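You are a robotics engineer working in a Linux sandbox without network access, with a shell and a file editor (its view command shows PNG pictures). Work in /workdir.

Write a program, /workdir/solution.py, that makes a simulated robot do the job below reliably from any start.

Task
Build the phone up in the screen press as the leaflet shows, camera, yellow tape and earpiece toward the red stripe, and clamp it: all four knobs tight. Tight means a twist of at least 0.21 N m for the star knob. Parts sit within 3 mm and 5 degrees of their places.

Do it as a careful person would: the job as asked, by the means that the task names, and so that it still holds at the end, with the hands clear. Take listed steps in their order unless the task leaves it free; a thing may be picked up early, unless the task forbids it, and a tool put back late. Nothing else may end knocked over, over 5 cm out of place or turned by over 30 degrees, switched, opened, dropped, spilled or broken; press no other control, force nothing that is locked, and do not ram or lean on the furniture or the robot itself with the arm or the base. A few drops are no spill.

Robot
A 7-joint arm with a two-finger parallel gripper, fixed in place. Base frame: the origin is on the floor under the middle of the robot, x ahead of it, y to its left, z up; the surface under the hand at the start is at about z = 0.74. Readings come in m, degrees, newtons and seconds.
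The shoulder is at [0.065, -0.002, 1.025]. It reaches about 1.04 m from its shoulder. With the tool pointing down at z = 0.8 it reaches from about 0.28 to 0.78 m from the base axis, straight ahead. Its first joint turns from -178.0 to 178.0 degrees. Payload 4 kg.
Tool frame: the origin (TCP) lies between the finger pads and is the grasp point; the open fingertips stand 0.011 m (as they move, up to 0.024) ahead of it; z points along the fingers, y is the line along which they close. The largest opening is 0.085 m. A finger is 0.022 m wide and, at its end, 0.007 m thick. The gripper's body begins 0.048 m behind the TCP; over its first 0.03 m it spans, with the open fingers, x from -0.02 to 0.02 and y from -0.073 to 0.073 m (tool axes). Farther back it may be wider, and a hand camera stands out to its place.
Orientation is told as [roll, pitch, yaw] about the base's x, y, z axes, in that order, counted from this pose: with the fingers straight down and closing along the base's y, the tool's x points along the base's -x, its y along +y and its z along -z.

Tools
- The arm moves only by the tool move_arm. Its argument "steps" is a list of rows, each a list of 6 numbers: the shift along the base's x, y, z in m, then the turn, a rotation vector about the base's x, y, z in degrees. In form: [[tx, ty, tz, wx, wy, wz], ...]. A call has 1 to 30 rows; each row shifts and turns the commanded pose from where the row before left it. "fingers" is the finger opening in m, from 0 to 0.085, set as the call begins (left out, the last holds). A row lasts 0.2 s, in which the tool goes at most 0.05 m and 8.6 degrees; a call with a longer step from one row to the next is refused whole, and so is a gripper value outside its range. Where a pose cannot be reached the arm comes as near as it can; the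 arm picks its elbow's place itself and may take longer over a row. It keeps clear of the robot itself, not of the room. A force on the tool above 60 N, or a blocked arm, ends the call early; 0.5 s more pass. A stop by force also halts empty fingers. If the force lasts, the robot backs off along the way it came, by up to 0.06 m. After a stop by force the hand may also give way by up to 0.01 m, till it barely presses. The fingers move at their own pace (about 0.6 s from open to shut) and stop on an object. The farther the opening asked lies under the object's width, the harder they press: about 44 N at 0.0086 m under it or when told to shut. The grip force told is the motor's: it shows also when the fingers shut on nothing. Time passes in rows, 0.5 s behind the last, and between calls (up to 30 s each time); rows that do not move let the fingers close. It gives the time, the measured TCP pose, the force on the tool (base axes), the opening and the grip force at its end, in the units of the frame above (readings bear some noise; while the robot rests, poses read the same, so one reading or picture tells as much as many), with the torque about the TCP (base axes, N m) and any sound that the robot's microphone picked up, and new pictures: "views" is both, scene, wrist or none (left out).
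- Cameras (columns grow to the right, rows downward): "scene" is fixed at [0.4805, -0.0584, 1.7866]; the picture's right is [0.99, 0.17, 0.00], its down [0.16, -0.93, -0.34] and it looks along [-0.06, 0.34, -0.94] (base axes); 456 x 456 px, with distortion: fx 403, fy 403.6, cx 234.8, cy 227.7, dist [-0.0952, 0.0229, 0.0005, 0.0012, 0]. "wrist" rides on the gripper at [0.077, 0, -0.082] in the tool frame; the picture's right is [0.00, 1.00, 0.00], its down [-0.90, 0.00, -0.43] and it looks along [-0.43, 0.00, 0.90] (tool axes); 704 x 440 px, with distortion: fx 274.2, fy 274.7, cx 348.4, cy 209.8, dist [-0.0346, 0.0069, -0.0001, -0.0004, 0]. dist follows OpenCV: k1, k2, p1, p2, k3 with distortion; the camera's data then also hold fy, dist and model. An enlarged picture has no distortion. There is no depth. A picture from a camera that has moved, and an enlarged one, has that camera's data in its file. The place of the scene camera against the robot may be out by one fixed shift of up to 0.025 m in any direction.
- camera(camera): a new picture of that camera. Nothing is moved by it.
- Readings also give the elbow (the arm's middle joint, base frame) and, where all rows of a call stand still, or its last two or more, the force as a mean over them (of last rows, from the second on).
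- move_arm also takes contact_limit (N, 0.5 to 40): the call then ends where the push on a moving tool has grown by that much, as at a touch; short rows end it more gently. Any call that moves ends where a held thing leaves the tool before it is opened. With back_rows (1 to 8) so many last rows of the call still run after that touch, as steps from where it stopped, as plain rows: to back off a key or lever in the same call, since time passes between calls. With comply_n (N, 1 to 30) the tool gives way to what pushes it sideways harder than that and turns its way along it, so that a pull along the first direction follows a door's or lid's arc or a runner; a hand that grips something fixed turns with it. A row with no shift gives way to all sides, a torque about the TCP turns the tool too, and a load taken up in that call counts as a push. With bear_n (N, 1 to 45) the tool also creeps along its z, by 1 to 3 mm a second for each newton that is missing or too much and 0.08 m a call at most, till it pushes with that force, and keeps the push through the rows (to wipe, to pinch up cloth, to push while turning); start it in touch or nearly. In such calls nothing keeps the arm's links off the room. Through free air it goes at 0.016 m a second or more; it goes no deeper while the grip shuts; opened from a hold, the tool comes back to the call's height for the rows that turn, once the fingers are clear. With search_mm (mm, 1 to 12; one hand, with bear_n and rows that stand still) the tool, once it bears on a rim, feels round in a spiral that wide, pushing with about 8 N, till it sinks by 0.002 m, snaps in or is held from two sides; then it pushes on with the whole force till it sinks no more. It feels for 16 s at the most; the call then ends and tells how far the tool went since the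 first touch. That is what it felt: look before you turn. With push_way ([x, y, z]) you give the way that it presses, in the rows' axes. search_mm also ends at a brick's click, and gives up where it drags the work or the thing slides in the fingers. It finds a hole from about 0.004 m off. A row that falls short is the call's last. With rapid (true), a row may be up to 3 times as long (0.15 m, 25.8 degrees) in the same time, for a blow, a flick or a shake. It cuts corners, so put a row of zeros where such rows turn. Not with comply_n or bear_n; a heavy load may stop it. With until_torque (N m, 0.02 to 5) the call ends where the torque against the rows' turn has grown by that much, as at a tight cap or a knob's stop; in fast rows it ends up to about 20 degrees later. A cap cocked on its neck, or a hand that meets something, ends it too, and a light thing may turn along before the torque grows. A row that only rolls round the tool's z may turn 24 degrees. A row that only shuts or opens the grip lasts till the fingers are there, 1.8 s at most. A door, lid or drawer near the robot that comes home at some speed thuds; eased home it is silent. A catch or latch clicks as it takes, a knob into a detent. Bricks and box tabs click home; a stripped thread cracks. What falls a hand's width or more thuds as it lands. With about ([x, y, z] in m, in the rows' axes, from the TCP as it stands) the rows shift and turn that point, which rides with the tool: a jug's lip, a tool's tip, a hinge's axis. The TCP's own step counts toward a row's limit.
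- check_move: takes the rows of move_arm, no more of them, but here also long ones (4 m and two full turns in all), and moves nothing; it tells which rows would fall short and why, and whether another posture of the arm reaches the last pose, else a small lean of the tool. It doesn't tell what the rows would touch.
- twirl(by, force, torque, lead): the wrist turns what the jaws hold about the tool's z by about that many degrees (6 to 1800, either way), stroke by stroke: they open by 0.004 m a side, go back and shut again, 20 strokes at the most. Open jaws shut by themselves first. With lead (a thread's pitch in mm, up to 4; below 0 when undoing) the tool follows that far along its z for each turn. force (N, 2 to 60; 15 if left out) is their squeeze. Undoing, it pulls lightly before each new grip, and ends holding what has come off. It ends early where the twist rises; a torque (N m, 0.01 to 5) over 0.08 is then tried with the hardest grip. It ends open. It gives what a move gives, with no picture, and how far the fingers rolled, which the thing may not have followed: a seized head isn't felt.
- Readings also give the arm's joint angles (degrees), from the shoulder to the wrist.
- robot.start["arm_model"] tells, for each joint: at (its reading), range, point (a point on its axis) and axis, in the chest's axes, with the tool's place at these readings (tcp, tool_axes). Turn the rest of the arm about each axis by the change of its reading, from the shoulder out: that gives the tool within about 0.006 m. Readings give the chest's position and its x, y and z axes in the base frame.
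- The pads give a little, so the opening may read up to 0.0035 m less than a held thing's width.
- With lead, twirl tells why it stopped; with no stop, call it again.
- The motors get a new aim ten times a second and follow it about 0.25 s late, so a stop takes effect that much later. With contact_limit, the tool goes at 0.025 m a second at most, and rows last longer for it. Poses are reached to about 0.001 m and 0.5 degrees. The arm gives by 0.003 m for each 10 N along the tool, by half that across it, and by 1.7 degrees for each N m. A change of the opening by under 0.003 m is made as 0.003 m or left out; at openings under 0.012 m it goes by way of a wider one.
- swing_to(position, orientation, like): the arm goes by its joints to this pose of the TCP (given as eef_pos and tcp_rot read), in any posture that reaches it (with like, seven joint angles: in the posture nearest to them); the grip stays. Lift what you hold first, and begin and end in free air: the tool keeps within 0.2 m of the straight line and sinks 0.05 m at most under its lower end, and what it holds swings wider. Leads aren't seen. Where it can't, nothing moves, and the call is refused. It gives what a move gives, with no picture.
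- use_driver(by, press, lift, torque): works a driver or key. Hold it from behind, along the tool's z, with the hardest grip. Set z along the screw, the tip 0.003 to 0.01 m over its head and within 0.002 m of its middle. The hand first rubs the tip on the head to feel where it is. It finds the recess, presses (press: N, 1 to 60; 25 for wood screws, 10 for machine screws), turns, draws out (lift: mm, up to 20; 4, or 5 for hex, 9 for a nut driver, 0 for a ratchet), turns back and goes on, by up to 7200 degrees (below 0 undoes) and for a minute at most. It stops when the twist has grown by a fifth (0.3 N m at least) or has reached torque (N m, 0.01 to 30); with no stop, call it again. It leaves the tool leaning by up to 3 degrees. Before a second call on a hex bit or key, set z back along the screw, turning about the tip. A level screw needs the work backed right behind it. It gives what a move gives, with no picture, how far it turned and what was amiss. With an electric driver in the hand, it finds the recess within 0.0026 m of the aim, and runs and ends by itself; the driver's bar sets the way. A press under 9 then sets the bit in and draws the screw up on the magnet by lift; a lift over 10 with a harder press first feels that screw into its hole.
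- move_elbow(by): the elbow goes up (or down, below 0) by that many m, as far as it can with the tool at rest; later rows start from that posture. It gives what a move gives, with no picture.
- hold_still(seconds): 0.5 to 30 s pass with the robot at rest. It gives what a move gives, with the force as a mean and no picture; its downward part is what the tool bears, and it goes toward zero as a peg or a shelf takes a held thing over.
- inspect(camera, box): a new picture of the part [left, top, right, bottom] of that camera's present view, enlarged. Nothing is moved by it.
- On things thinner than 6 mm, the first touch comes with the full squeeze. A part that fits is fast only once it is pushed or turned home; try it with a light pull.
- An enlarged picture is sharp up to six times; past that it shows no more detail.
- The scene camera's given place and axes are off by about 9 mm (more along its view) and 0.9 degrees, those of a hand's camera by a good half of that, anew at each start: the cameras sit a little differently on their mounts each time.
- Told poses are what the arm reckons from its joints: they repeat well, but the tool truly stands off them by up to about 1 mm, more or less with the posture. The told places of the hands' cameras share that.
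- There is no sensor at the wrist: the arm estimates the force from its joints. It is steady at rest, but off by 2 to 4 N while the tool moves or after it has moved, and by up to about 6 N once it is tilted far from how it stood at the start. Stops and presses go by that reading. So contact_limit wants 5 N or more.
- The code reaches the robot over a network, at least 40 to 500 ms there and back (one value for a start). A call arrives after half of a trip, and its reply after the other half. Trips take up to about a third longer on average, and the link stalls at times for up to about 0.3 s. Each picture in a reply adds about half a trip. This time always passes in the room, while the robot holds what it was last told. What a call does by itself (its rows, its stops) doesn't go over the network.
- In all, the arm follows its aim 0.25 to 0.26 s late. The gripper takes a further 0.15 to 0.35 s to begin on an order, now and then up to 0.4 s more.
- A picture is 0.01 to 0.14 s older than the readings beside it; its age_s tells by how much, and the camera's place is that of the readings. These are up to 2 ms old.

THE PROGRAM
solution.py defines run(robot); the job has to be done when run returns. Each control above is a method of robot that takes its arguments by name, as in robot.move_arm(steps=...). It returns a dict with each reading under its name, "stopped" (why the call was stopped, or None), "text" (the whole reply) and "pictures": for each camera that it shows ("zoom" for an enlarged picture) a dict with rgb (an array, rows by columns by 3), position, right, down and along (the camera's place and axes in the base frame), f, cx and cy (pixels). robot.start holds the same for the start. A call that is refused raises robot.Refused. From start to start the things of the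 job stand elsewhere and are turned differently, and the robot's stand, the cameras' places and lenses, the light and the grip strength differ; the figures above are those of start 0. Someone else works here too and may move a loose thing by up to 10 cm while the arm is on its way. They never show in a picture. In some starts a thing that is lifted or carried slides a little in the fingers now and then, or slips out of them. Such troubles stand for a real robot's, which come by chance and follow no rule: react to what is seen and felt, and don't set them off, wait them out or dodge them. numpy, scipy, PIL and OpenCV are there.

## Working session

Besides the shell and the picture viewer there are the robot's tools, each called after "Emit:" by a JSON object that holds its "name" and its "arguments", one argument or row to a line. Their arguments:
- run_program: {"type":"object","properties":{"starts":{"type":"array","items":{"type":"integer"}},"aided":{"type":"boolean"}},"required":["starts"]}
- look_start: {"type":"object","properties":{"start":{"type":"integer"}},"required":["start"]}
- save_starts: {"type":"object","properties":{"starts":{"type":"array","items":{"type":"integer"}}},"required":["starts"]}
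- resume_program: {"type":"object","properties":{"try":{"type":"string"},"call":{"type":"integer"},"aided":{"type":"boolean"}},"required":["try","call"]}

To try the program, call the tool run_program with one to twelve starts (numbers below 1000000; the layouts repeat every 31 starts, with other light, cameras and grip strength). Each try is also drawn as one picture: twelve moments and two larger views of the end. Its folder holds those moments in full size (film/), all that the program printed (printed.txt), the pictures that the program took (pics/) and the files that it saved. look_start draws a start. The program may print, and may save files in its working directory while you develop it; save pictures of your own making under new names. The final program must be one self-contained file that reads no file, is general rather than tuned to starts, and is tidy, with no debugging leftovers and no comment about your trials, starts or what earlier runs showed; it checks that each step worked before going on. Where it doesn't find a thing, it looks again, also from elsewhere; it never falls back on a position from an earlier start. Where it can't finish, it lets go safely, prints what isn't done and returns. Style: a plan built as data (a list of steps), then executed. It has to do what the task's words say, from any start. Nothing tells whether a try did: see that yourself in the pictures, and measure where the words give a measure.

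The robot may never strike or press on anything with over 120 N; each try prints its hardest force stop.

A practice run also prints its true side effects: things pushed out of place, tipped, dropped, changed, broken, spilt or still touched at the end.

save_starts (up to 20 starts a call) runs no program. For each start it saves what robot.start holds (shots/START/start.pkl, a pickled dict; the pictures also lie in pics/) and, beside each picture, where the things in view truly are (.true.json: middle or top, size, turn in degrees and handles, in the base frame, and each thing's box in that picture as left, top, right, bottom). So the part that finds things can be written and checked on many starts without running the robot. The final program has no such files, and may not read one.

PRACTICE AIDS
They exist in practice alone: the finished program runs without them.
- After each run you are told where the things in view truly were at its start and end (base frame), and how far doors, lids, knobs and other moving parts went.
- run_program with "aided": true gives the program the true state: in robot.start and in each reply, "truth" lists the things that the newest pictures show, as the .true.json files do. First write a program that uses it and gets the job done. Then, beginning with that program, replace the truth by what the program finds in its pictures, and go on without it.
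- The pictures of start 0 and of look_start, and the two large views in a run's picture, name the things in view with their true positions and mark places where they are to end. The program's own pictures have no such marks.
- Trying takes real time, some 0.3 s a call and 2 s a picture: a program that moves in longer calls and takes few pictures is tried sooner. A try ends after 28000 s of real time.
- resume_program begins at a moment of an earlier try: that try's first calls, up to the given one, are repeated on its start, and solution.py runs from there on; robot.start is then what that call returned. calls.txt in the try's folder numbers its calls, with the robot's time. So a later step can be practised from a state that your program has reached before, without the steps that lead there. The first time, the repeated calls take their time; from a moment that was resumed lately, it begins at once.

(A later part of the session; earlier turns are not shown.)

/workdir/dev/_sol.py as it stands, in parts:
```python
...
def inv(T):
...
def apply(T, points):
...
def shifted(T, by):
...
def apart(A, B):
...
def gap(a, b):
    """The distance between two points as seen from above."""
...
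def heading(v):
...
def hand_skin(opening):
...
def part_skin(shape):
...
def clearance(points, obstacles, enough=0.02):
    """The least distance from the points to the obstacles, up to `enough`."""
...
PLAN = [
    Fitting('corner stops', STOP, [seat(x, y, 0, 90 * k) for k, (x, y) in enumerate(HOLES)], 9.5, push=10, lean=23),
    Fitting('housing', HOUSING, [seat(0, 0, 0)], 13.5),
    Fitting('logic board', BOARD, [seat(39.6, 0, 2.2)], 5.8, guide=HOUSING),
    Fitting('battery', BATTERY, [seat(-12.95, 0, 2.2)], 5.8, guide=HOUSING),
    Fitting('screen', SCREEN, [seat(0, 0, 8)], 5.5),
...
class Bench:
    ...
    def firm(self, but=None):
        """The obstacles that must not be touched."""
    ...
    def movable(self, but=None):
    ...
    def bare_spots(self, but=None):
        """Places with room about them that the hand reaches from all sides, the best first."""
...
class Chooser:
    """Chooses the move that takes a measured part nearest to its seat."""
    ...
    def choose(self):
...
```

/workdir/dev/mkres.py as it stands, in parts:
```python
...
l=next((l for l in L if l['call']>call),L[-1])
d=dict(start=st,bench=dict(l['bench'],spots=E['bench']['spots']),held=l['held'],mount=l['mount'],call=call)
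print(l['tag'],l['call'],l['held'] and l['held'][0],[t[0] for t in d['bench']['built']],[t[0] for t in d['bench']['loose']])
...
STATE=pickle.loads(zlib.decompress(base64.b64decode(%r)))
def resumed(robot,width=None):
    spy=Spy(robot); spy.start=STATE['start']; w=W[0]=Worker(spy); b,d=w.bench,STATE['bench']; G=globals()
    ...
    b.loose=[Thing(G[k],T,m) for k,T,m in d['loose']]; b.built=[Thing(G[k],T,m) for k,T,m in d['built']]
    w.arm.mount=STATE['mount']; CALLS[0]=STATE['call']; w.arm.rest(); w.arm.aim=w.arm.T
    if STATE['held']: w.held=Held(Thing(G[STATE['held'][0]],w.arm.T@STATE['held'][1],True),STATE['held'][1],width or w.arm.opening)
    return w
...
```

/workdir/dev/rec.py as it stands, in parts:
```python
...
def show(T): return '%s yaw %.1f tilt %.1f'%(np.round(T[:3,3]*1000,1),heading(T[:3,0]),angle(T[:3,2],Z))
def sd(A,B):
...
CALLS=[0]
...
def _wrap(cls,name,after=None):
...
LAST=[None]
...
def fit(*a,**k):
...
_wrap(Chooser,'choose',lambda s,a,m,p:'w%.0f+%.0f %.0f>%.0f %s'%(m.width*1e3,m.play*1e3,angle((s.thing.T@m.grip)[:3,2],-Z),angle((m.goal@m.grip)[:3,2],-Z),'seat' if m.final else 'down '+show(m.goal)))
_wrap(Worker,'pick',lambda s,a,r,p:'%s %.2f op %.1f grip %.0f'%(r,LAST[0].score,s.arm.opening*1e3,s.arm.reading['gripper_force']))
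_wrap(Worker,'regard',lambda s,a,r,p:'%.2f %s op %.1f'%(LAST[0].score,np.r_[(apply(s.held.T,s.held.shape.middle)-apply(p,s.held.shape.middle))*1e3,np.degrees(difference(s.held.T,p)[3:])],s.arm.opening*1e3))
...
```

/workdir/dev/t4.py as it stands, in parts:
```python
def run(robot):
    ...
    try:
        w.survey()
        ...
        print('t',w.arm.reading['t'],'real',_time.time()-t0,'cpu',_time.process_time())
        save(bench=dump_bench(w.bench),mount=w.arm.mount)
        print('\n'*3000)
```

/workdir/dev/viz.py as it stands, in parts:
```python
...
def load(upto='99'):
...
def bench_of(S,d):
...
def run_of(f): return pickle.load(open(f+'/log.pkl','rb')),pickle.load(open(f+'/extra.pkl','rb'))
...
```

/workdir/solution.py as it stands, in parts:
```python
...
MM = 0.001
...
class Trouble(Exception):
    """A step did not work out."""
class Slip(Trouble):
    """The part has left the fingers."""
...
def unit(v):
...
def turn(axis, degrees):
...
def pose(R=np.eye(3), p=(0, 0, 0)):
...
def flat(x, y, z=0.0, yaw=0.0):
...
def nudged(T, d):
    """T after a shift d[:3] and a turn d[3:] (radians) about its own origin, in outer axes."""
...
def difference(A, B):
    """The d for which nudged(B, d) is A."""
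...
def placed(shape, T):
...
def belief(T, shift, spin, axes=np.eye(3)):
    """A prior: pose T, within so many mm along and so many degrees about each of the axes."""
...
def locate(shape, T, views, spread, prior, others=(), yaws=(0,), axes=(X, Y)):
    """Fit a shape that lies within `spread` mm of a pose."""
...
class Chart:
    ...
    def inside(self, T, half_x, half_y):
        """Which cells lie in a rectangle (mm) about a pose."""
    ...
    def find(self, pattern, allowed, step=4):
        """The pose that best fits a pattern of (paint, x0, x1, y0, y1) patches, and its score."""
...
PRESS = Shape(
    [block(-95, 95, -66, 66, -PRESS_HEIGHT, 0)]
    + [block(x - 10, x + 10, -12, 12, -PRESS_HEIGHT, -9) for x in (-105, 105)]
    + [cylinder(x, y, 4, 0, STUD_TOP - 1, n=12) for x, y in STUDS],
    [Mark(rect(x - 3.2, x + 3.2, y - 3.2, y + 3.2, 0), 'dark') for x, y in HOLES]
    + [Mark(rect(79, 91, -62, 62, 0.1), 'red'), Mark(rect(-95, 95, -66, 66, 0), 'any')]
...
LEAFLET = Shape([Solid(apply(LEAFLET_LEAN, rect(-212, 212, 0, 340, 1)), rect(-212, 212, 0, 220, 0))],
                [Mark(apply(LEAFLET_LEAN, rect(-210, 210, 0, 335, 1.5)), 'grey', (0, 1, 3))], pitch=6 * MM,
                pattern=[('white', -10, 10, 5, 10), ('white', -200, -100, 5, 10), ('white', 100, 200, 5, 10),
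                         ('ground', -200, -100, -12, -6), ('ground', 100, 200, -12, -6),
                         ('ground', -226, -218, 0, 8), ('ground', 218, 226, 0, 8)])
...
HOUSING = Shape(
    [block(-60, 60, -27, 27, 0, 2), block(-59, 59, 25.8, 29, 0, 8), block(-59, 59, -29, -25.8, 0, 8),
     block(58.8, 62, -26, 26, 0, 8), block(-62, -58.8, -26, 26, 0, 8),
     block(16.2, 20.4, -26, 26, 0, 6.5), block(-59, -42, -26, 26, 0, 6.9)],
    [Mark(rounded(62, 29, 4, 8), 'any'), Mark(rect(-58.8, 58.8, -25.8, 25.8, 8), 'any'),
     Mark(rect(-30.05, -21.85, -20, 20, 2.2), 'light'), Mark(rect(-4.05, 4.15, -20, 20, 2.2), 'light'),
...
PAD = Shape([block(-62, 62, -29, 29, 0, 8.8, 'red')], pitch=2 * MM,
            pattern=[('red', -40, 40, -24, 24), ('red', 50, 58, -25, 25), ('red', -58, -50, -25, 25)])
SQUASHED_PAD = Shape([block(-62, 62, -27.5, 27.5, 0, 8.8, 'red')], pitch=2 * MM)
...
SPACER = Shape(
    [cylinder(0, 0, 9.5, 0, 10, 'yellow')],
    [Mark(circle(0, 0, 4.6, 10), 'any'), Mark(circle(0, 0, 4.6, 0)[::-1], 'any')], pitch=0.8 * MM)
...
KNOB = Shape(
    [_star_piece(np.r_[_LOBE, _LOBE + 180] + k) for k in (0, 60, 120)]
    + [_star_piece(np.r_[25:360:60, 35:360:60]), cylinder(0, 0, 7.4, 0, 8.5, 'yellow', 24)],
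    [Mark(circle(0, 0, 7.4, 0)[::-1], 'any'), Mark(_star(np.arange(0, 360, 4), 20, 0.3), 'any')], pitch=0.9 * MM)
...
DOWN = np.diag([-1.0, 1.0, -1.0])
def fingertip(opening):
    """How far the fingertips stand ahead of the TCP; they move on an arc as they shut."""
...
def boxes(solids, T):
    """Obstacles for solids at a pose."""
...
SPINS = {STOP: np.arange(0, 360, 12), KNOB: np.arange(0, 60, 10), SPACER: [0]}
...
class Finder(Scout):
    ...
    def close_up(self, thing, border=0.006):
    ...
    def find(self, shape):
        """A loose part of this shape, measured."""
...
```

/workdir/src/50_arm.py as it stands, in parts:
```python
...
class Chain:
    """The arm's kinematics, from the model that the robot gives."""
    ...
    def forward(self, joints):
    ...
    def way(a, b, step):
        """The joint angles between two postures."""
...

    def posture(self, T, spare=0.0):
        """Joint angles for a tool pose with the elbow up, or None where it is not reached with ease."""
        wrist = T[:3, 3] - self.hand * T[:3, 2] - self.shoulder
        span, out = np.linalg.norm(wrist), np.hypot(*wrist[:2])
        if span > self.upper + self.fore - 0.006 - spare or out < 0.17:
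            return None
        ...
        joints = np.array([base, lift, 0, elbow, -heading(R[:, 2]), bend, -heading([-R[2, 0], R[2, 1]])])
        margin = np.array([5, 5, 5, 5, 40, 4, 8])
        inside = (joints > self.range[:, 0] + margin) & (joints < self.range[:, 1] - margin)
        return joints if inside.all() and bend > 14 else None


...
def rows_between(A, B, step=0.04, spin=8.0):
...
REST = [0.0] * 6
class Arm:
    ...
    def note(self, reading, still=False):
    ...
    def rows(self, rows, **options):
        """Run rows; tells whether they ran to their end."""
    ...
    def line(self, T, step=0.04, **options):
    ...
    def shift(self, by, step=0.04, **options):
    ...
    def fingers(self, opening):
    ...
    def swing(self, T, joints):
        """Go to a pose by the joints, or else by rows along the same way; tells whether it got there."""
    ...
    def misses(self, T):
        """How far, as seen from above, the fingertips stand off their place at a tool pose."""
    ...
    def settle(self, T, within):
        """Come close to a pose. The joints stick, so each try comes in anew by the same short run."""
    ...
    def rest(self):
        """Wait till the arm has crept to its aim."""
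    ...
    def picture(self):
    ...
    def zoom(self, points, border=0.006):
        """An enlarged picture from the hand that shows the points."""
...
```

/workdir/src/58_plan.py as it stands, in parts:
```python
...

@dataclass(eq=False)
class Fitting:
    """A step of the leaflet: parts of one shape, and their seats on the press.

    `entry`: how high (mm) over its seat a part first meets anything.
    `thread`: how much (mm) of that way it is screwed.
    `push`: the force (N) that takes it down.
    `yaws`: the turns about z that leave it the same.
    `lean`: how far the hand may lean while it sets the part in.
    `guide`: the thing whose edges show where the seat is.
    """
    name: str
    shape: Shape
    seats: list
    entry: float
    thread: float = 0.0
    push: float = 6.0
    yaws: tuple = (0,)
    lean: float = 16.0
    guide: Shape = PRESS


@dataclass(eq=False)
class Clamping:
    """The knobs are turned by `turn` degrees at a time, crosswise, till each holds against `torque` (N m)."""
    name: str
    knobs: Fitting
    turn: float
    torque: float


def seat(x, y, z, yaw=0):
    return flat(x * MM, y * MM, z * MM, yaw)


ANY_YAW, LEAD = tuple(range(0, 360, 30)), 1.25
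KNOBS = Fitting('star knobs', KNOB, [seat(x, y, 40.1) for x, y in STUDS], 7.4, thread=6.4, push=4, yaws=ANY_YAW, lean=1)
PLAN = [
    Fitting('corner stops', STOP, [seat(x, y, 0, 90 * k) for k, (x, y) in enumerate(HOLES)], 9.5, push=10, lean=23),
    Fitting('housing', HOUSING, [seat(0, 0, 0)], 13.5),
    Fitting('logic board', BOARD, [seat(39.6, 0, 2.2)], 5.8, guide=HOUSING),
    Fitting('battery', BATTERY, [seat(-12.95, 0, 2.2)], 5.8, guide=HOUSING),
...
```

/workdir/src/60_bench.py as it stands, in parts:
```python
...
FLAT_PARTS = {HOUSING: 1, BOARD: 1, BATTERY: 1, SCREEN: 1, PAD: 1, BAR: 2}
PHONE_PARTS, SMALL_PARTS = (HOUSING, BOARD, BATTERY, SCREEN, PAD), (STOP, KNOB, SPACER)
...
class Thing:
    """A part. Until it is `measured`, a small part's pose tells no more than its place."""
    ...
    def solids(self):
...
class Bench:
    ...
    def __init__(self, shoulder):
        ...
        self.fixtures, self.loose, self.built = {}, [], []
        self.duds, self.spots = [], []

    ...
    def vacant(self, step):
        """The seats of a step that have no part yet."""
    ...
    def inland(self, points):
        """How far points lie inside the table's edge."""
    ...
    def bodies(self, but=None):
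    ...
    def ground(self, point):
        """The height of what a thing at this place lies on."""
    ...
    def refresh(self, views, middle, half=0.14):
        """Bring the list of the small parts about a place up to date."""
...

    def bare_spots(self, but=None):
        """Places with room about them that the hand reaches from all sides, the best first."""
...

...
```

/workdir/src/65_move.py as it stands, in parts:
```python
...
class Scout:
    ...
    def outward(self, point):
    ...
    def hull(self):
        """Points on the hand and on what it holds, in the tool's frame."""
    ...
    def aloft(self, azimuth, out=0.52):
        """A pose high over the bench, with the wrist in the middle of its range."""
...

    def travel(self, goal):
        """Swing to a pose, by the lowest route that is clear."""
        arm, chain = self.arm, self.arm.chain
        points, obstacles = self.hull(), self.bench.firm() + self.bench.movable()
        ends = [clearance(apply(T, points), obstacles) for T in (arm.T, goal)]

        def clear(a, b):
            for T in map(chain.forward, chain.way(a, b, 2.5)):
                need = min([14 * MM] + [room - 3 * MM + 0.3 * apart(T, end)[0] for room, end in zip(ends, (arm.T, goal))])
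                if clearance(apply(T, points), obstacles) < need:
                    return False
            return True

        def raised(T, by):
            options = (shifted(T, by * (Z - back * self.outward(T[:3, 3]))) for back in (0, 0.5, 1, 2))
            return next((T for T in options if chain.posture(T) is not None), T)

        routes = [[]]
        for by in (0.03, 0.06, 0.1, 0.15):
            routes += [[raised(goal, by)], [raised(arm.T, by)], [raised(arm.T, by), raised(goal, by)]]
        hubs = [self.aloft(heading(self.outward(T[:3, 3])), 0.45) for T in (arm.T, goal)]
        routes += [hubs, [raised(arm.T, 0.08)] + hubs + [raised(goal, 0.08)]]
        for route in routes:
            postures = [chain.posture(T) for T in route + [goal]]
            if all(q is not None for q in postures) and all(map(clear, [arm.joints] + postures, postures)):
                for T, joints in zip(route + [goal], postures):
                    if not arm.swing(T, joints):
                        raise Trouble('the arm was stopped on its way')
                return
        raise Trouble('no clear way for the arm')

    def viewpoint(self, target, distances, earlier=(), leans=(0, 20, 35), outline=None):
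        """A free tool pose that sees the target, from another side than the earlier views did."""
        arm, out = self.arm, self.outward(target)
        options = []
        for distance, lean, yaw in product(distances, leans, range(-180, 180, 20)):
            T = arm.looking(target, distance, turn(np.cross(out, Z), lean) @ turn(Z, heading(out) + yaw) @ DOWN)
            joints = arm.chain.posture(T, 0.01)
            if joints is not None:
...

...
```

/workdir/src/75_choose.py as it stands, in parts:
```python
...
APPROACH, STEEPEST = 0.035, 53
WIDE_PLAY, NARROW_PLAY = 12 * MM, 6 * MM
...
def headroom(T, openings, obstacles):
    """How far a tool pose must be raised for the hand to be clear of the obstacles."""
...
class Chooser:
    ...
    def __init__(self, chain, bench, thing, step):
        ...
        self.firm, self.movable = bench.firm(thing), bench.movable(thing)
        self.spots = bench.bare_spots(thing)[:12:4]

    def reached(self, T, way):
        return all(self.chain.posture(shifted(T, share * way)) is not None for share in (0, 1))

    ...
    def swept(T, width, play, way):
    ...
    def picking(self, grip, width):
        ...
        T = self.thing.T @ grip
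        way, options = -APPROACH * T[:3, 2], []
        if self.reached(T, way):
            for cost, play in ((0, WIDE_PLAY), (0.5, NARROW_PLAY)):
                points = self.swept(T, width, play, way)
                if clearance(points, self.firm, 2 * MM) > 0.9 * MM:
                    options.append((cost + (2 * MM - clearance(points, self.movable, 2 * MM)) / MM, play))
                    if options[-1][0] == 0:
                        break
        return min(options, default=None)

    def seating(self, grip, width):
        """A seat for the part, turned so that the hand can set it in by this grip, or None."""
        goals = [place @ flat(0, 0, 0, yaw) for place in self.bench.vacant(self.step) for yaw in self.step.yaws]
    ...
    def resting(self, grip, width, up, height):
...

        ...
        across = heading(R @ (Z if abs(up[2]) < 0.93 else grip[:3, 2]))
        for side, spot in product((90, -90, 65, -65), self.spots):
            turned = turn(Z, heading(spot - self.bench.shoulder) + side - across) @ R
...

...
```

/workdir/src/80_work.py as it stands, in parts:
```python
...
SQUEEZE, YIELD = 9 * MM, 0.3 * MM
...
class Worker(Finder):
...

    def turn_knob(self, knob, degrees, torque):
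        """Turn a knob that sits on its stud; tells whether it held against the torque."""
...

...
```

```bash
cd /workdir; cat > dev/b2.py <<'EOF'
import sys; sys.path.insert(0,'dev')
from viz import *
S=load('89'); np.set_printoptions(suppress=True,precision=3,linewidth=170)
L,E=run_of('runs/027_start4'); ch=S.Chain(E['start']); R={c:o for c,n,k,o in E['reads']}
l=L[80]; b=bench_of(S,L[80]['bench']); b.spots=E['bench']['spots']; b.shoulder=ch.shoulder
thing=min((t for t in b.loose if t.shape is S.STOP),key=lambda t:S.gap(t.middle,(0,.64)))
m=S.Chooser(ch,b,thing,S.PLAN[0]).choose()
print(m.final,m.goal[:3,3]); 
for z in (0,.0275,.05): print(ch.posture(S.shifted(m.goal@m.grip,z*S.Z)))
print(R[344]['joint angles'],ch.range.T)
for k,T in b.fixtures.items(): print(len(k.solids),T[:3,3],S.heading(T[:3,0]))
print(np.array(b.bare_spots(thing)[:14]))
b.loose.remove(thing)
pts=np.vstack([S.hand_skin(.0296),S.apply(S.inv(m.grip),S.part_skin(S.STOP))]); obs=b.firm()+b.movable()
a=np.array(R[344]['joint angles']); g=S.shifted(m.goal@m.grip,.0275*S.Z); q=ch.posture(g)
print([round(S.clearance(S.apply(ch.forward(x),pts),obs)*1e3) for x in [a]+list(ch.way(a,q,2.5))+[q]])
print(S.clearance(S.apply(g,pts),obs), S.apart(ch.forward(q),g))
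print(np.array([ch.forward(x)[:3,3] for x in ch.way(a,q,15)]))
EOF
python3 dev/b2.py
```

```text
True [0.508 0.303 0.759]
[ 28.857  58.712   0.     62.675  -9.791  76.479 -25.116]
[ 28.857  56.603   0.     61.752  -9.682  79.466 -25.64 ]
[ 28.857  55.014   0.     60.713  -9.61   82.057 -26.086]
[108.1, 62.1, 2.0, 53.8, 22.0, 70.1, -109.6] [[-175. -126. -175.    2. -175. -117. -175.]
 [ 175.  126.  175.  145.  175.  117.  175.]]
7 [0.439 0.326 0.759] -45.05228072777841
1 [0.579 0.496 0.741] -42.809446615148744
11 [0.231 0.522 0.741] -53.4689472849257
4 [0.643 0.118 0.741] -46.621222479580865
[[ 0.58   0.08   0.749]
 [ 0.56   0.1    0.749]
 [ 0.62   0.04   0.749]
 [ 0.54   0.12   0.749]
 [ 0.6    0.06   0.749]
 [-0.02   0.62   0.741]
 [ 0.64   0.02   0.749]
 [ 0.58   0.1    0.749]
 [-0.     0.64   0.741]
 [ 0.02   0.64   0.741]
 [-0.02   0.64   0.741]
 [-0.     0.62   0.741]
 [ 0.64   0.04   0.749]
 [ 0.58   0.06   0.749]]
[20, 20, 20, 20, 20, 19, 16, 15, 11, 13, 4, 2, 2, 7, 7, 0, -4, -4, -4, -4, -4, -4, 0, 5, 8, 4, 5, 6, -4, -2, -1, 0, 2, -3, -2, 6]
0.007443923454091233 (np.float64(0.0012624138375408617), np.float64(0.00981139665588125))
[[0.089 0.622 0.795]
 [0.185 0.592 0.794]
 [0.27  0.549 0.794]
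 [0.345 0.496 0.796]
 [0.408 0.437 0.801]
 [0.461 0.373 0.808]]
```

```bash
cd /workdir; python3 - <<'EOF'
p='src/65_move.py'; s=open(p).read()
a=s.index('    def travel('); b=s.index('    def viewpoint(')
s=s[:a]+'''    def travel(self, goal):
        """Swing to a pose, by the lowest route that is clear and passes over any part that is not listed."""
        arm, chain = self.arm, self.arm.chain
        points, obstacles = self.hull(), self.bench.firm() + self.bench.movable()

        def room(T):
            at = apply(T, points)
            return np.array([clearance(at, obstacles), at[:, 2].min() - self.bench.level])

        ends = [(T, room(T) - 3 * MM) for T in (arm.T, goal)]

        def clear(a, b, widening):
            for T in map(chain.forward, chain.way(a, b, 2.5)):
                needs = [near + widening * apart(T, end)[0] for end, near in ends]
                if (room(T) < np.min(needs + [[14 * MM, 45 * MM]], 0)).any():
                    return False
            return True

        def raised(T, by):
            options = (shifted(T, by * (Z - back * self.outward(T[:3, 3]))) for back in (0, 0.5, 1, 2))
            return next((T for T in options if chain.posture(T) is not None), T)

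        routes = [[]]
        for by in (0.03, 0.06, 0.1, 0.15):
            routes += [[raised(goal, by)], [raised(arm.T, by)], [raised(arm.T, by), raised(goal, by)]]
        hubs = [self.aloft(heading(self.outward(T[:3, 3])), 0.45) for T in (arm.T, goal)]
        routes += [hubs, [raised(arm.T, 0.08)] + hubs + [raised(goal, 0.08)]]
        for widening, route in product((np.array([0.3, 0.5]), np.array([0.03, 0.2])), routes):
            postures = [chain.posture(T) for T in route + [goal]]
            if all(q is not None for q in postures) and all(
                    clear(a, b, widening) for a, b in zip([arm.joints] + postures, postures)):
                for T, joints in zip(route + [goal], postures):
                    if not arm.swing(T, joints):
                        raise Trouble('the arm was stopped on its way')
                return
        raise Trouble('no clear way for the arm')

'''+s[b:]
s=s.replace("joints = arm.chain.posture(T, 0.01)","joints = arm.chain.posture(T, 2)")
open(p,'w').write(s)

p='src/50_arm.py'; s=open(p).read()
s=s.replace('''    def posture(self, T, spare=0.0):
        """Joint angles for a tool pose with the elbow up, or None where it is not reached with ease."""''','''    def posture(self, T, spare=0):
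        """Joint angles for a tool pose with the elbow up, or None. `spare` keeps farther from the arm's limits."""''')
s=s.replace("if span > self.upper + self.fore - 0.006 - spare or out < 0.17:","if span > self.upper + self.fore - (3 + 4 * spare) * MM or out < 0.165 + 5 * MM * spare:")
s=s.replace("margin = np.array([5, 5, 5, 5, 40, 4, 8])","margin = np.array([3, 3, 3, 3, 38, 2, 5]) + 2.5 * spare")
s=s.replace("return joints if inside.all() and bend > 14 else None","return joints if inside.all() and bend > 12 + 2 * spare else None")
open(p,'w').write(s)

p='src/75_choose.py'; s=open(p).read()
s=s.replace("self.spots = bench.bare_spots(thing)[:12:4]","self.spots = bench.bare_spots(thing)")
s=s.replace("self.chain.posture(shifted(T, share * way)) is not None","self.chain.posture(shifted(T, share * way), 1) is not None")
s=s.replace("for side, spot in product((90, -90, 65, -65), self.spots):","for spot, side in product(self.spots, (90, -90, 65, -65)):")
s=s.replace('''        way, options = -APPROACH * T[:3, 2], []
        if self.reached(T, way):
            for cost, play in ((0, WIDE_PLAY), (0.5, NARROW_PLAY)):
                points = self.swept(T, width, play, way)
                if clearance(points, self.firm, 2 * MM) > 0.9 * MM:
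                    options.append((cost + (2 * MM - clearance(points, self.movable, 2 * MM)) / MM, play))
                    if options[-1][0] == 0:
                        break
        return min(options, default=None)
''','''        way, options = -APPROACH * T[:3, 2], []
        failed = sum(4 for other in self.bench.failed_grips if np.less(apart(T, other), (0.012, 20)).all())
        if self.reached(T, way):
            for cost, play in ((0, WIDE_PLAY), (0.5, NARROW_PLAY)):
                points = self.swept(T, width, play, way)
                if clearance(points, self.firm, 2 * MM) > 0.9 * MM:
                    crowded = 2 - clearance(points, self.movable, 2 * MM) / MM
                    options.append((cost + failed + crowded, play))
                    if crowded < 0.01:
                        break
        return min(options, default=None)
''')
open(p,'w').write(s)

p='src/60_bench.py'; s=open(p).read()
s=s.replace("self.duds, self.spots = [], []","self.duds, self.spots, self.failed_grips = [], [], []")
a=s.index('    def bare_spots(')
s=s[:a]+'''    def bare_spots(self, thing):
        """A few places to set a part down on, with room for the hand on all sides, the best first."""
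        def cost(spot):
            point, space = spot
            space = min([space] + [gap(point, other.middle) - other.shape.radius
                                   for other in self.loose if other is not thing])
            leaflet = apply(inv(self.fixtures[LEAFLET]), point)[:2] if LEAFLET in self.fixtures else np.ones(2)
            beside = np.linalg.norm(np.maximum(np.abs(leaflet - [0, 0.13]) - [0.21, 0.13], 0))
            return (abs(gap(point, self.shoulder) - 0.53) * 2 + max(0.08 - space, 0) * 10 + max(0.2 - beside, 0) * 2
                    + max(0.12 - self.inland(point), 0) * 3 + 0.3 * gap(point, self.press[:3, 3])
                    + 0.2 * gap(point, thing.middle))

        chosen = []
        for point, _ in sorted(self.spots, key=cost):
            if len(chosen) < 4 and all(gap(point, other) > 0.05 for other in chosen):
                chosen.append(np.r_[point[:2], self.ground(point)])
        return chosen


'''
open(p,'w').write(s)

p='src/58_plan.py'; s=open(p).read()
s=s.replace('''    `thread`: how much''','''    `margin`: how far (mm) beside its seat it still finds its way in.
    `thread`: how much''')
s=s.replace('''    entry: float
''','''    entry: float
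    margin: float = 1.4
''')
s=s.replace("5.8, guide=HOUSING","5.8, margin=0.8, guide=HOUSING")
open(p,'w').write(s)

p='src/80_work.py'; s=open(p).read()
a=s.index('@dataclass\nclass Held'); b=s.index('    def turn_knob(')
s=s[:a]+'''@dataclass
class Held:
    """A part in the fingers: its pose in the tool's frame, and the tool's pose where it was picked up."""
    thing: Thing
    T: np.ndarray
    width: float
    source: np.ndarray
    score: float = 0.0

    @property
    def shape(self):
        return self.thing.shape


class Handler(Finder):
    """Picks parts up and puts them down."""

    def pick(self, thing, move):
        """Grip a measured part and lift it."""
        arm, bench, shape = self.arm, self.bench, thing.shape
        arm.fingers(move.width + move.play)
        self.travel(thing.T @ move.grip @ pose(p=-APPROACH * Z))
        prior = belief(thing.T, (2, 2, 0.03), (0.03, 0.03, 0.03 if shape is SPACER else 2))
        result = locate(shape, thing.T, [self.close_up(thing)], 4, prior, bench.bodies(thing))
        if result.score < 0.4 or apart(result.T, thing.T)[0] > 3 * MM:
            raise Trouble('the part is not where it was')
        thing.T = result.T
        T = thing.T @ move.grip
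        arm.line(T @ pose(p=-10 * MM * Z), 0.01, contact_limit=10)
        arm.line(T, 2 * MM, contact_limit=8)
        if apart(arm.T, T)[0] > 2 * MM:
            arm.line(T @ pose(p=-APPROACH * Z))
            raise Trouble('the fingers met something on their way to the part')
        arm.fingers(move.width - SQUEEZE)
        off = difference(inv(arm.T) @ thing.T, inv(move.grip)) * [1, 0, 1, 0, 1, 0]
        self.held = Held(thing, nudged(inv(move.grip), off), move.width, arm.T)
        bench.loose.remove(thing)
        self.regard()
        arm.shift(0.03 * Z, 0.01)

    def regard(self):
        """Measure how the part sits in the fingers; tells how far it has slid in them.

        One picture shows well where a part is across the line of sight, but poorly how far off
        it is. So its height is taken as it was, unless it has slid, and then it has slid downward.
        """
        arm, held = self.arm, self.held
        if abs(arm.opening - held.width + 1.5 * MM) > 3.5 * MM:
            raise Slip('the part is not in the fingers')
        arm.rest()
        shape, large = SQUASHED_PAD if held.shape is PAD else held.shape, held.shape in FLAT_PARTS
        view = arm.zoom(apply(arm.T @ held.T, shape.points), 0.012)
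        T, across = arm.T @ held.T, arm.T[:3, 1]
        ahead = unit(np.cross(across, Z))
        axes = np.column_stack([ahead, across, np.cross(ahead, across)])
        spins = (0.15, 0.1, 1) if large else (0.3, 0.7, 0.7)
        result = locate(shape, T, [view], 4, belief(T, (3, 1, 0.03), spins, axes), axes=axes.T[:2])
        slid = held.score and (abs((result.T - T)[:3, 3] @ ahead) > 1 * MM or result.score < 0.7 * held.score)
        if slid or result.score < 0.3:
            prior = belief(T, (2 if large else 0.3, 1, 5), (1, 15, 2), axes)
            result = max([result] * (result.score > held.score + 0.1) + [
                locate(shape, nudged(T, np.r_[axes[:, 2] * sunk * MM, across * np.radians(tip)]), [view], 6, prior,
                       axes=axes.T[:2]) for sunk in (0, -4, -8, 4) for tip in (0, -7, 7)], key=lambda result: result.score)
        if result.score < 0.3:
            raise Trouble('the part does not sit in the fingers as it should')
        held.T, held.score = inv(arm.T) @ result.T, result.score
        return apart(result.T, T)[0]

    def let_go(self, way=None):
        arm, held = self.arm, self.held
        held.thing.T, self.held = arm.T @ held.T, None
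        arm.fingers(max(held.width + NARROW_PLAY, arm.opening))
        arm.shift(-APPROACH * arm.T[:3, 2] if way is None else way, 0.008)

    def lay_down(self, T):
        """Lower the hand to a pose, or till the part touches, and leave the part there to be measured anew."""
        arm, thing = self.arm, self.held.thing
        arm.line(shifted(T, 9 * MM * Z), 0.005)
        arm.line(T, 1 * MM, contact_limit=5)
        self.let_go()
        if thing.shape in SMALL_PARTS:
            thing.T, thing.measured, thing.doubt = pose(p=thing.middle), False, -1.0
        self.bench.loose.append(thing)

    def set_down(self, goal):
        """Put the held part on a bare spot."""
        self.travel(shifted(goal @ inv(self.held.T), 0.02 * Z))
        self.regard()
        self.lay_down(goal @ inv(self.held.T))

    def put_back(self):
        """Return the held part to where it was picked up."""
        arm, source = self.arm, self.held.source
        arm.shift(Z * max(self.bench.level + 0.115 - arm.T[2, 3], 0), 0.01)
        self.travel(shifted(source, 0.03 * Z))
        self.lay_down(source)

    def look_after(self, thing):
        """Look where a part has got to that has left the fingers."""
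        bench, place = self.bench, apply(thing.T, thing.shape.middle)
        if thing.shape in FLAT_PARTS:
            thing.T, thing.doubt = shifted(thing.T, Z * (bench.ground(place) - thing.T[2, 3])), -1.0
            bench.loose.append(thing)
        else:
            self.travel(self.viewpoint(np.r_[place[:2], bench.level], (0.28, 0.24)))
            bench.refresh([self.arm.picture()], place, 0.22)


# ---------------------------------------------------------------- setting parts in

class Worker(Handler):
    """Does the steps of the plan."""

    def sight(self, guide):
        """A picture of the press or of a part built in, and that thing's pose as the camera sees it from here."""
        view = self.arm.zoom(apply(guide.T, guide.shape.points))
        others = [(solid, thing.T) for thing in self.bench.built if thing is not guide for solid in thing.solids]
        others += placed(self.held.shape, self.arm.T @ self.held.T) if self.held else []
        result = fit(guide.shape, guide.T, [view], (2.5, 1.5, 0.8, 0.5),
                     belief(guide.T, (1, 1, 0.2), (0.05, 0.05, 0.3)), others)
        return view, result.T if result.score > 0.5 else guide.T

    def bring(self, step, goal):
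        """Carry the held part over its seat. The phone's parts stay low and pass between the studs."""
        arm, held, press = self.arm, self.held, self.bench.press
        if held.shape in PHONE_PARTS:
            side = np.sign(apply(inv(press), arm.T[:3, 3])[0])
            gate = pose(goal[:3, :3], apply(press, [side * (0.05 + held.shape.points[:, 0].max()), 0, 0.033]))
            self.travel(gate @ inv(held.T))
            self.regard()
            arm.line(shifted(goal, Z * (gate - goal)[2, 3]) @ inv(held.T), 0.015)
        else:
            self.travel(shifted(goal @ inv(held.T), (step.entry + 18) * MM * Z))

    def line_up(self, step, goal):
        """Hold the part right over its seat; tells the tool's pose at the seat and how high it must stay over that."""
        arm, bench, held = self.arm, self.bench, self.held
        guide = next((thing for thing in bench.built if thing.shape is step.guide), Thing(PRESS, bench.press))
        for count in range(6):
            self.regard()
            T = self.sight(guide)[1] @ inv(guide.T) @ goal @ inv(held.T)
            drop = step.thread * MM
            if held.shape in FLAT_PARTS:
                drop = headroom(T, (arm.opening, held.width + NARROW_PLAY), bench.firm())
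            if drop == np.inf:
                raise Trouble('the hand has no room at the seat')
            over = shifted(T, max((step.entry + 3.5) * MM, drop) * Z)
            if count and arm.misses(over) < (0.4 + 0.1 * count) * step.margin * MM and abs((over - arm.T)[2, 3]) < 1.5 * MM:
                break
            arm.settle(over, 0.35 * step.margin * MM)
        return T, drop

    def lower(self, level, push):
        """Sink to a level in short steps, giving way to a sloping rim; tells how far over it the hand was held up."""
        arm, give = self.arm, push * YIELD
        while True:
            lag = arm.T[:3, 3] - arm.aim[:3, 3]
            left = arm.aim[2, 3] - level + give
            if lag[2] > max(give, 2 * MM):
                arm.rest()
                lag = arm.T[:3, 3] - arm.aim[:3, 3]
            if lag[2] > max(give, 2 * MM) or left < 1 * MM:
                return arm.T[2, 3] - level
            aside = lag * [1, 1, 0] * (lag[2] > 1.2 * MM)
            if not arm.shift(aside - min(left, 2.5 * MM) * Z, 1.3 * MM):
                return arm.T[2, 3] - level

    def set_in(self, step, goal):
        """Lower the held part into its seat and let it go."""
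        arm, held = self.arm, self.held
        self.bring(step, goal)
        for _ in range(4):
            T, drop = self.line_up(step, goal)
            level, allowed = T[2, 3] + drop, max(0.4 * (step.entry * MM - drop), 2.5 * MM)
            push = step.push if drop <= step.thread * MM else 0
            if self.lower(level, push) > allowed and held.shape not in PHONE_PARTS:
                arm.rows([REST] * 3, bear_n=10, search_mm=3)
                self.lower(level, push)
            self.regard()
            if (arm.T @ held.T - goal)[2, 3] - drop < allowed:
                break
            arm.shift(Z * (T[2, 3] + (step.entry + 8) * MM - arm.aim[2, 3]), 0.004)
        else:
            raise Trouble('the part does not go into its seat')
        if step.thread:
            self.twirl((step.thread - 0.8) / LEAD * 360, 0.08)
        self.let_go(0.04 * Z)

    def twirl(self, degrees, torque):
        """Screw a knob down; tells whether the twist rose to the torque, and how far the fingers rolled."""
        arm = self.arm
        reading = arm.note(arm.robot.twirl(by=float(np.clip(degrees, 6, 1800)), force=15, torque=torque, lead=LEAD))
        arm.aim = arm.T
        return 'twist' in str(reading['stopped']), abs(reading.get('fingers rolled', degrees))

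    def inspect(self, thing, step, goal):
        """Measure a part that was let go over its seat; tells whether it sits in it, or None if it is not seen there."""
        bench, shape, views = self.bench, thing.shape, []
        starts = [goal] if shape is not KNOB else [shifted(goal, lift * MM * Z) for lift in (1, 4, 7)]
        if shape in PHONE_PARTS:
            starts += [nudged(goal, np.r_[way * 2 * MM + Z * step.entry * MM / 2,
                                          np.cross(way, Z) * step.entry * MM / np.ptp(shape.points @ goal[:3, :3].T @ way)])
                       for way in np.r_[goal[:3, :2].T, -goal[:3, :2].T]]
        for count in range(1, 5):
            if count > 1:
                self.travel(self.viewpoint(apply(goal, shape.middle), (0.19, 0.23), views))
            view, press = self.sight(Thing(PRESS, bench.press))
            view.T = bench.press @ inv(press) @ view.T
            views.append(view)
            if count > 1:
                prior = belief(goal, (3, 3, 3), (5, 5, 60 if shape is KNOB else 3))
                result = max((locate(shape, T, views, 2.5, prior, bench.bodies(thing), SPINS[KNOB] if shape is KNOB else (0,))
                              for T in starts), key=lambda result: result.score)
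                aimed = goal @ flat(0, 0, 0, heading((inv(goal) @ result.T)[:3, 0]) if step.yaws is ANY_YAW else 0)
                off = apply(result.T, shape.points) - apply(aimed, shape.points)
                high = off[:, 2].max() / MM - 0.6 * step.thread
                self.seen = result, high
                if result.score > 0.5 and np.linalg.norm(off[:, :2], axis=1).max() < 3 * MM and high < 1.8:
                    thing.T = shifted(aimed, (result.T - goal)[:3, 3] * [1, 1, shape is KNOB])
                    return True
                if result.score > 0.5 and count > 2:
                    thing.T = result.T
                    return False

    def coax(self, thing, goal):
        """Press on a flat part that rides on a rim, and draw it along into its seat."""
        arm, bench = self.arm, self.bench
        top = apply(thing.T, thing.shape.middle * [1, 1, 2])
        arm.fingers(0)
        options = [pose(goal[:3, :3] @ turn(Z, yaw) @ DOWN, top - Z * -fingertip(0)) for yaw in range(0, 360, 90)]
        options = [T for T in options if arm.chain.posture(T, 1) is not None]
        T = max(options, key=lambda T: clearance(apply(T, hand_skin(0)), boxes(PRESS.solids[3:], bench.press), 0.01)
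                - 1e-5 * np.abs(arm.chain.posture(T) - arm.joints).max())
        self.travel(shifted(T, 0.05 * Z))
        arm.line(shifted(T, 4 * MM * Z), 0.01, contact_limit=8)
        arm.line(shifted(T, -4 * MM * Z), 1 * MM, contact_limit=5)
        d = difference(goal, thing.T)
        way = (d[:3] + unit(d[:3] * [1, 1, 0]) * 1.5 * MM) * [1, 1, 0]
        arm.rows(rows_between(arm.aim, nudged(arm.aim, np.r_[way, 0, 0, d[5]]), 0.7 * MM, 1) + [REST] * 2, bear_n=7)
        arm.shift(0.05 * Z, 0.008)
        arm.fingers(0.06)

    def check(self, thing, step, goal):
        """See to it that a part sits in its seat, and list it as built in."""
        bench = self.bench
        guide = next((other for other in bench.built if other.shape is step.guide), None)
        if guide:
            goal = guide.T @ inv(bench.press) @ goal
        for tries in range(4, -1, -1):
            thing.T = goal
            bench.built.append(thing)
            seated = self.inspect(thing, step, goal)
            if seated:
                return
            if seated is None or thing.shape not in PHONE_PARTS or not tries:
                break
            self.coax(thing, goal)
            bench.built.remove(thing)
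        bench.built.remove(thing)
        if seated is None:
            self.look_after(thing)
        else:
            bench.loose.append(thing)
        raise Trouble('the part does not sit in its seat')

    def advance(self, step):
        """Take one part of a step to its seat, or to where it can be gripped better."""
        thing = self.find(step.shape)
        thing.doubt += 0.3
        move = Chooser(self.arm.chain, self.bench, thing, step).choose()
        self.bench.failed_grips.append(thing.T @ move.grip)
        try:
            self.pick(thing, move)
            self.bench.failed_grips.pop()
            if not move.final:
                return self.set_down(move.goal)
            self.set_in(step, move.goal)
        except Slip:
            if self.held:
                self.let_go(0.05 * Z)
            if not move.final or gap(thing.T[:3, 3], move.goal[:3, 3]) > 0.015:
                self.look_after(thing)
                raise
        self.check(thing, step, move.goal)

    def free_hand(self):
        if self.held:
            thing = self.held.thing
            try:
                self.put_back()
            except Slip:
                self.let_go(0.05 * Z)
                self.look_after(thing)

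    def fit_parts(self, step):
        troubles = 0
        while self.bench.vacant(step):
            try:
                self.advance(step)
            except Trouble as trouble:
                print(f'{step.name}: {trouble}')
                troubles += 1
                self.free_hand()
                if troubles > 7 or 'nowhere' in str(trouble):
                    raise

'''+s[b:]
s=s.replace("top - Z * -fingertip(0)","top + Z * fingertip(0)")
open(p,'w').write(s)

p='dev/rec.py'; s=open(p).read()
a=s.index("_wrap(Worker,'pick'")
s=s[:a]+'''_wrap(Worker,'pick',lambda s,a,r,p:'op %.1f grip %.0f'%(s.arm.opening*1e3,s.arm.reading['gripper_force']))
def _rg(s,a,r,p):
    d=np.r_[(apply(s.held.T,s.held.shape.middle)-apply(p,s.held.shape.middle))*1e3,np.degrees(difference(s.held.T,p)[3:])]
    return '%s%.2f %s'%('SLID ' if abs(d[2])>0.8 or abs(d[4])>2 else '',s.held.score,d)
_wrap(Worker,'regard',_rg)
_wrap(Worker,'sight',lambda s,a,r,p:'%.2f %s'%(LAST[0].score,sd(r[1],a[0].T)))
_wrap(Worker,'inspect',lambda s,a,r,p:'%s %.2f high %.1f %s'%(r,s.seen[0].score,s.seen[1],sd(s.seen[0].T,a[2])))
_wrap(Worker,'coax',lambda s,a,r,p:''); _wrap(Worker,'put_back',lambda s,a,r,p:''); _wrap(Worker,'look_after',lambda s,a,r,p:'')
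_wrap(Arm,'settle',lambda s,a,r,p:'%.2f'%(s.misses(a[0])*1e3))
_let=Worker.let_go
def _let_go(self,*a,**k):
    print(' let_go #%d'%CALLS[0],show(inv(self.bench.press)@self.arm.T@self.held.T),'F',self.arm.force); return _let(self,*a,**k)
Worker.let_go=_let_go
_wrap(Worker,'lower',lambda s,a,r,p:'short %.1f lag %s F %s'%(r*1e3,(s.arm.T[:3,3]-s.arm.aim[:3,3])*1e3,s.arm.force))
'''
open(p,'w').write(s)
p='dev/t4.py'; s=open(p).read()
s=s.replace("mount=w.arm.mount)","mount=w.arm.mount,offset=w.arm.offset,camera=w.arm.camera)")
open(p,'w').write(s)
p='dev/mkres.py'; s=open(p).read()
s=s.replace("mount=l['mount'],call=call)","mount=l['mount'],call=call,offset=E['offset'],camera=E['camera'])")
s=s.replace("w.arm.mount=STATE['mount'];","w.arm.mount,w.arm.offset,w.arm.camera=STATE['mount'],STATE['offset'],STATE['camera'];")
s=s.replace("width or w.arm.opening)","width or w.arm.opening,w.arm.T)")
open(p,'w').write(s)
EOF
dev/build.sh dev/rec.py dev/t4.py; python3 -m pyflakes solution.py 2>/dev/null | head
```

```text
2204 solution.py
```

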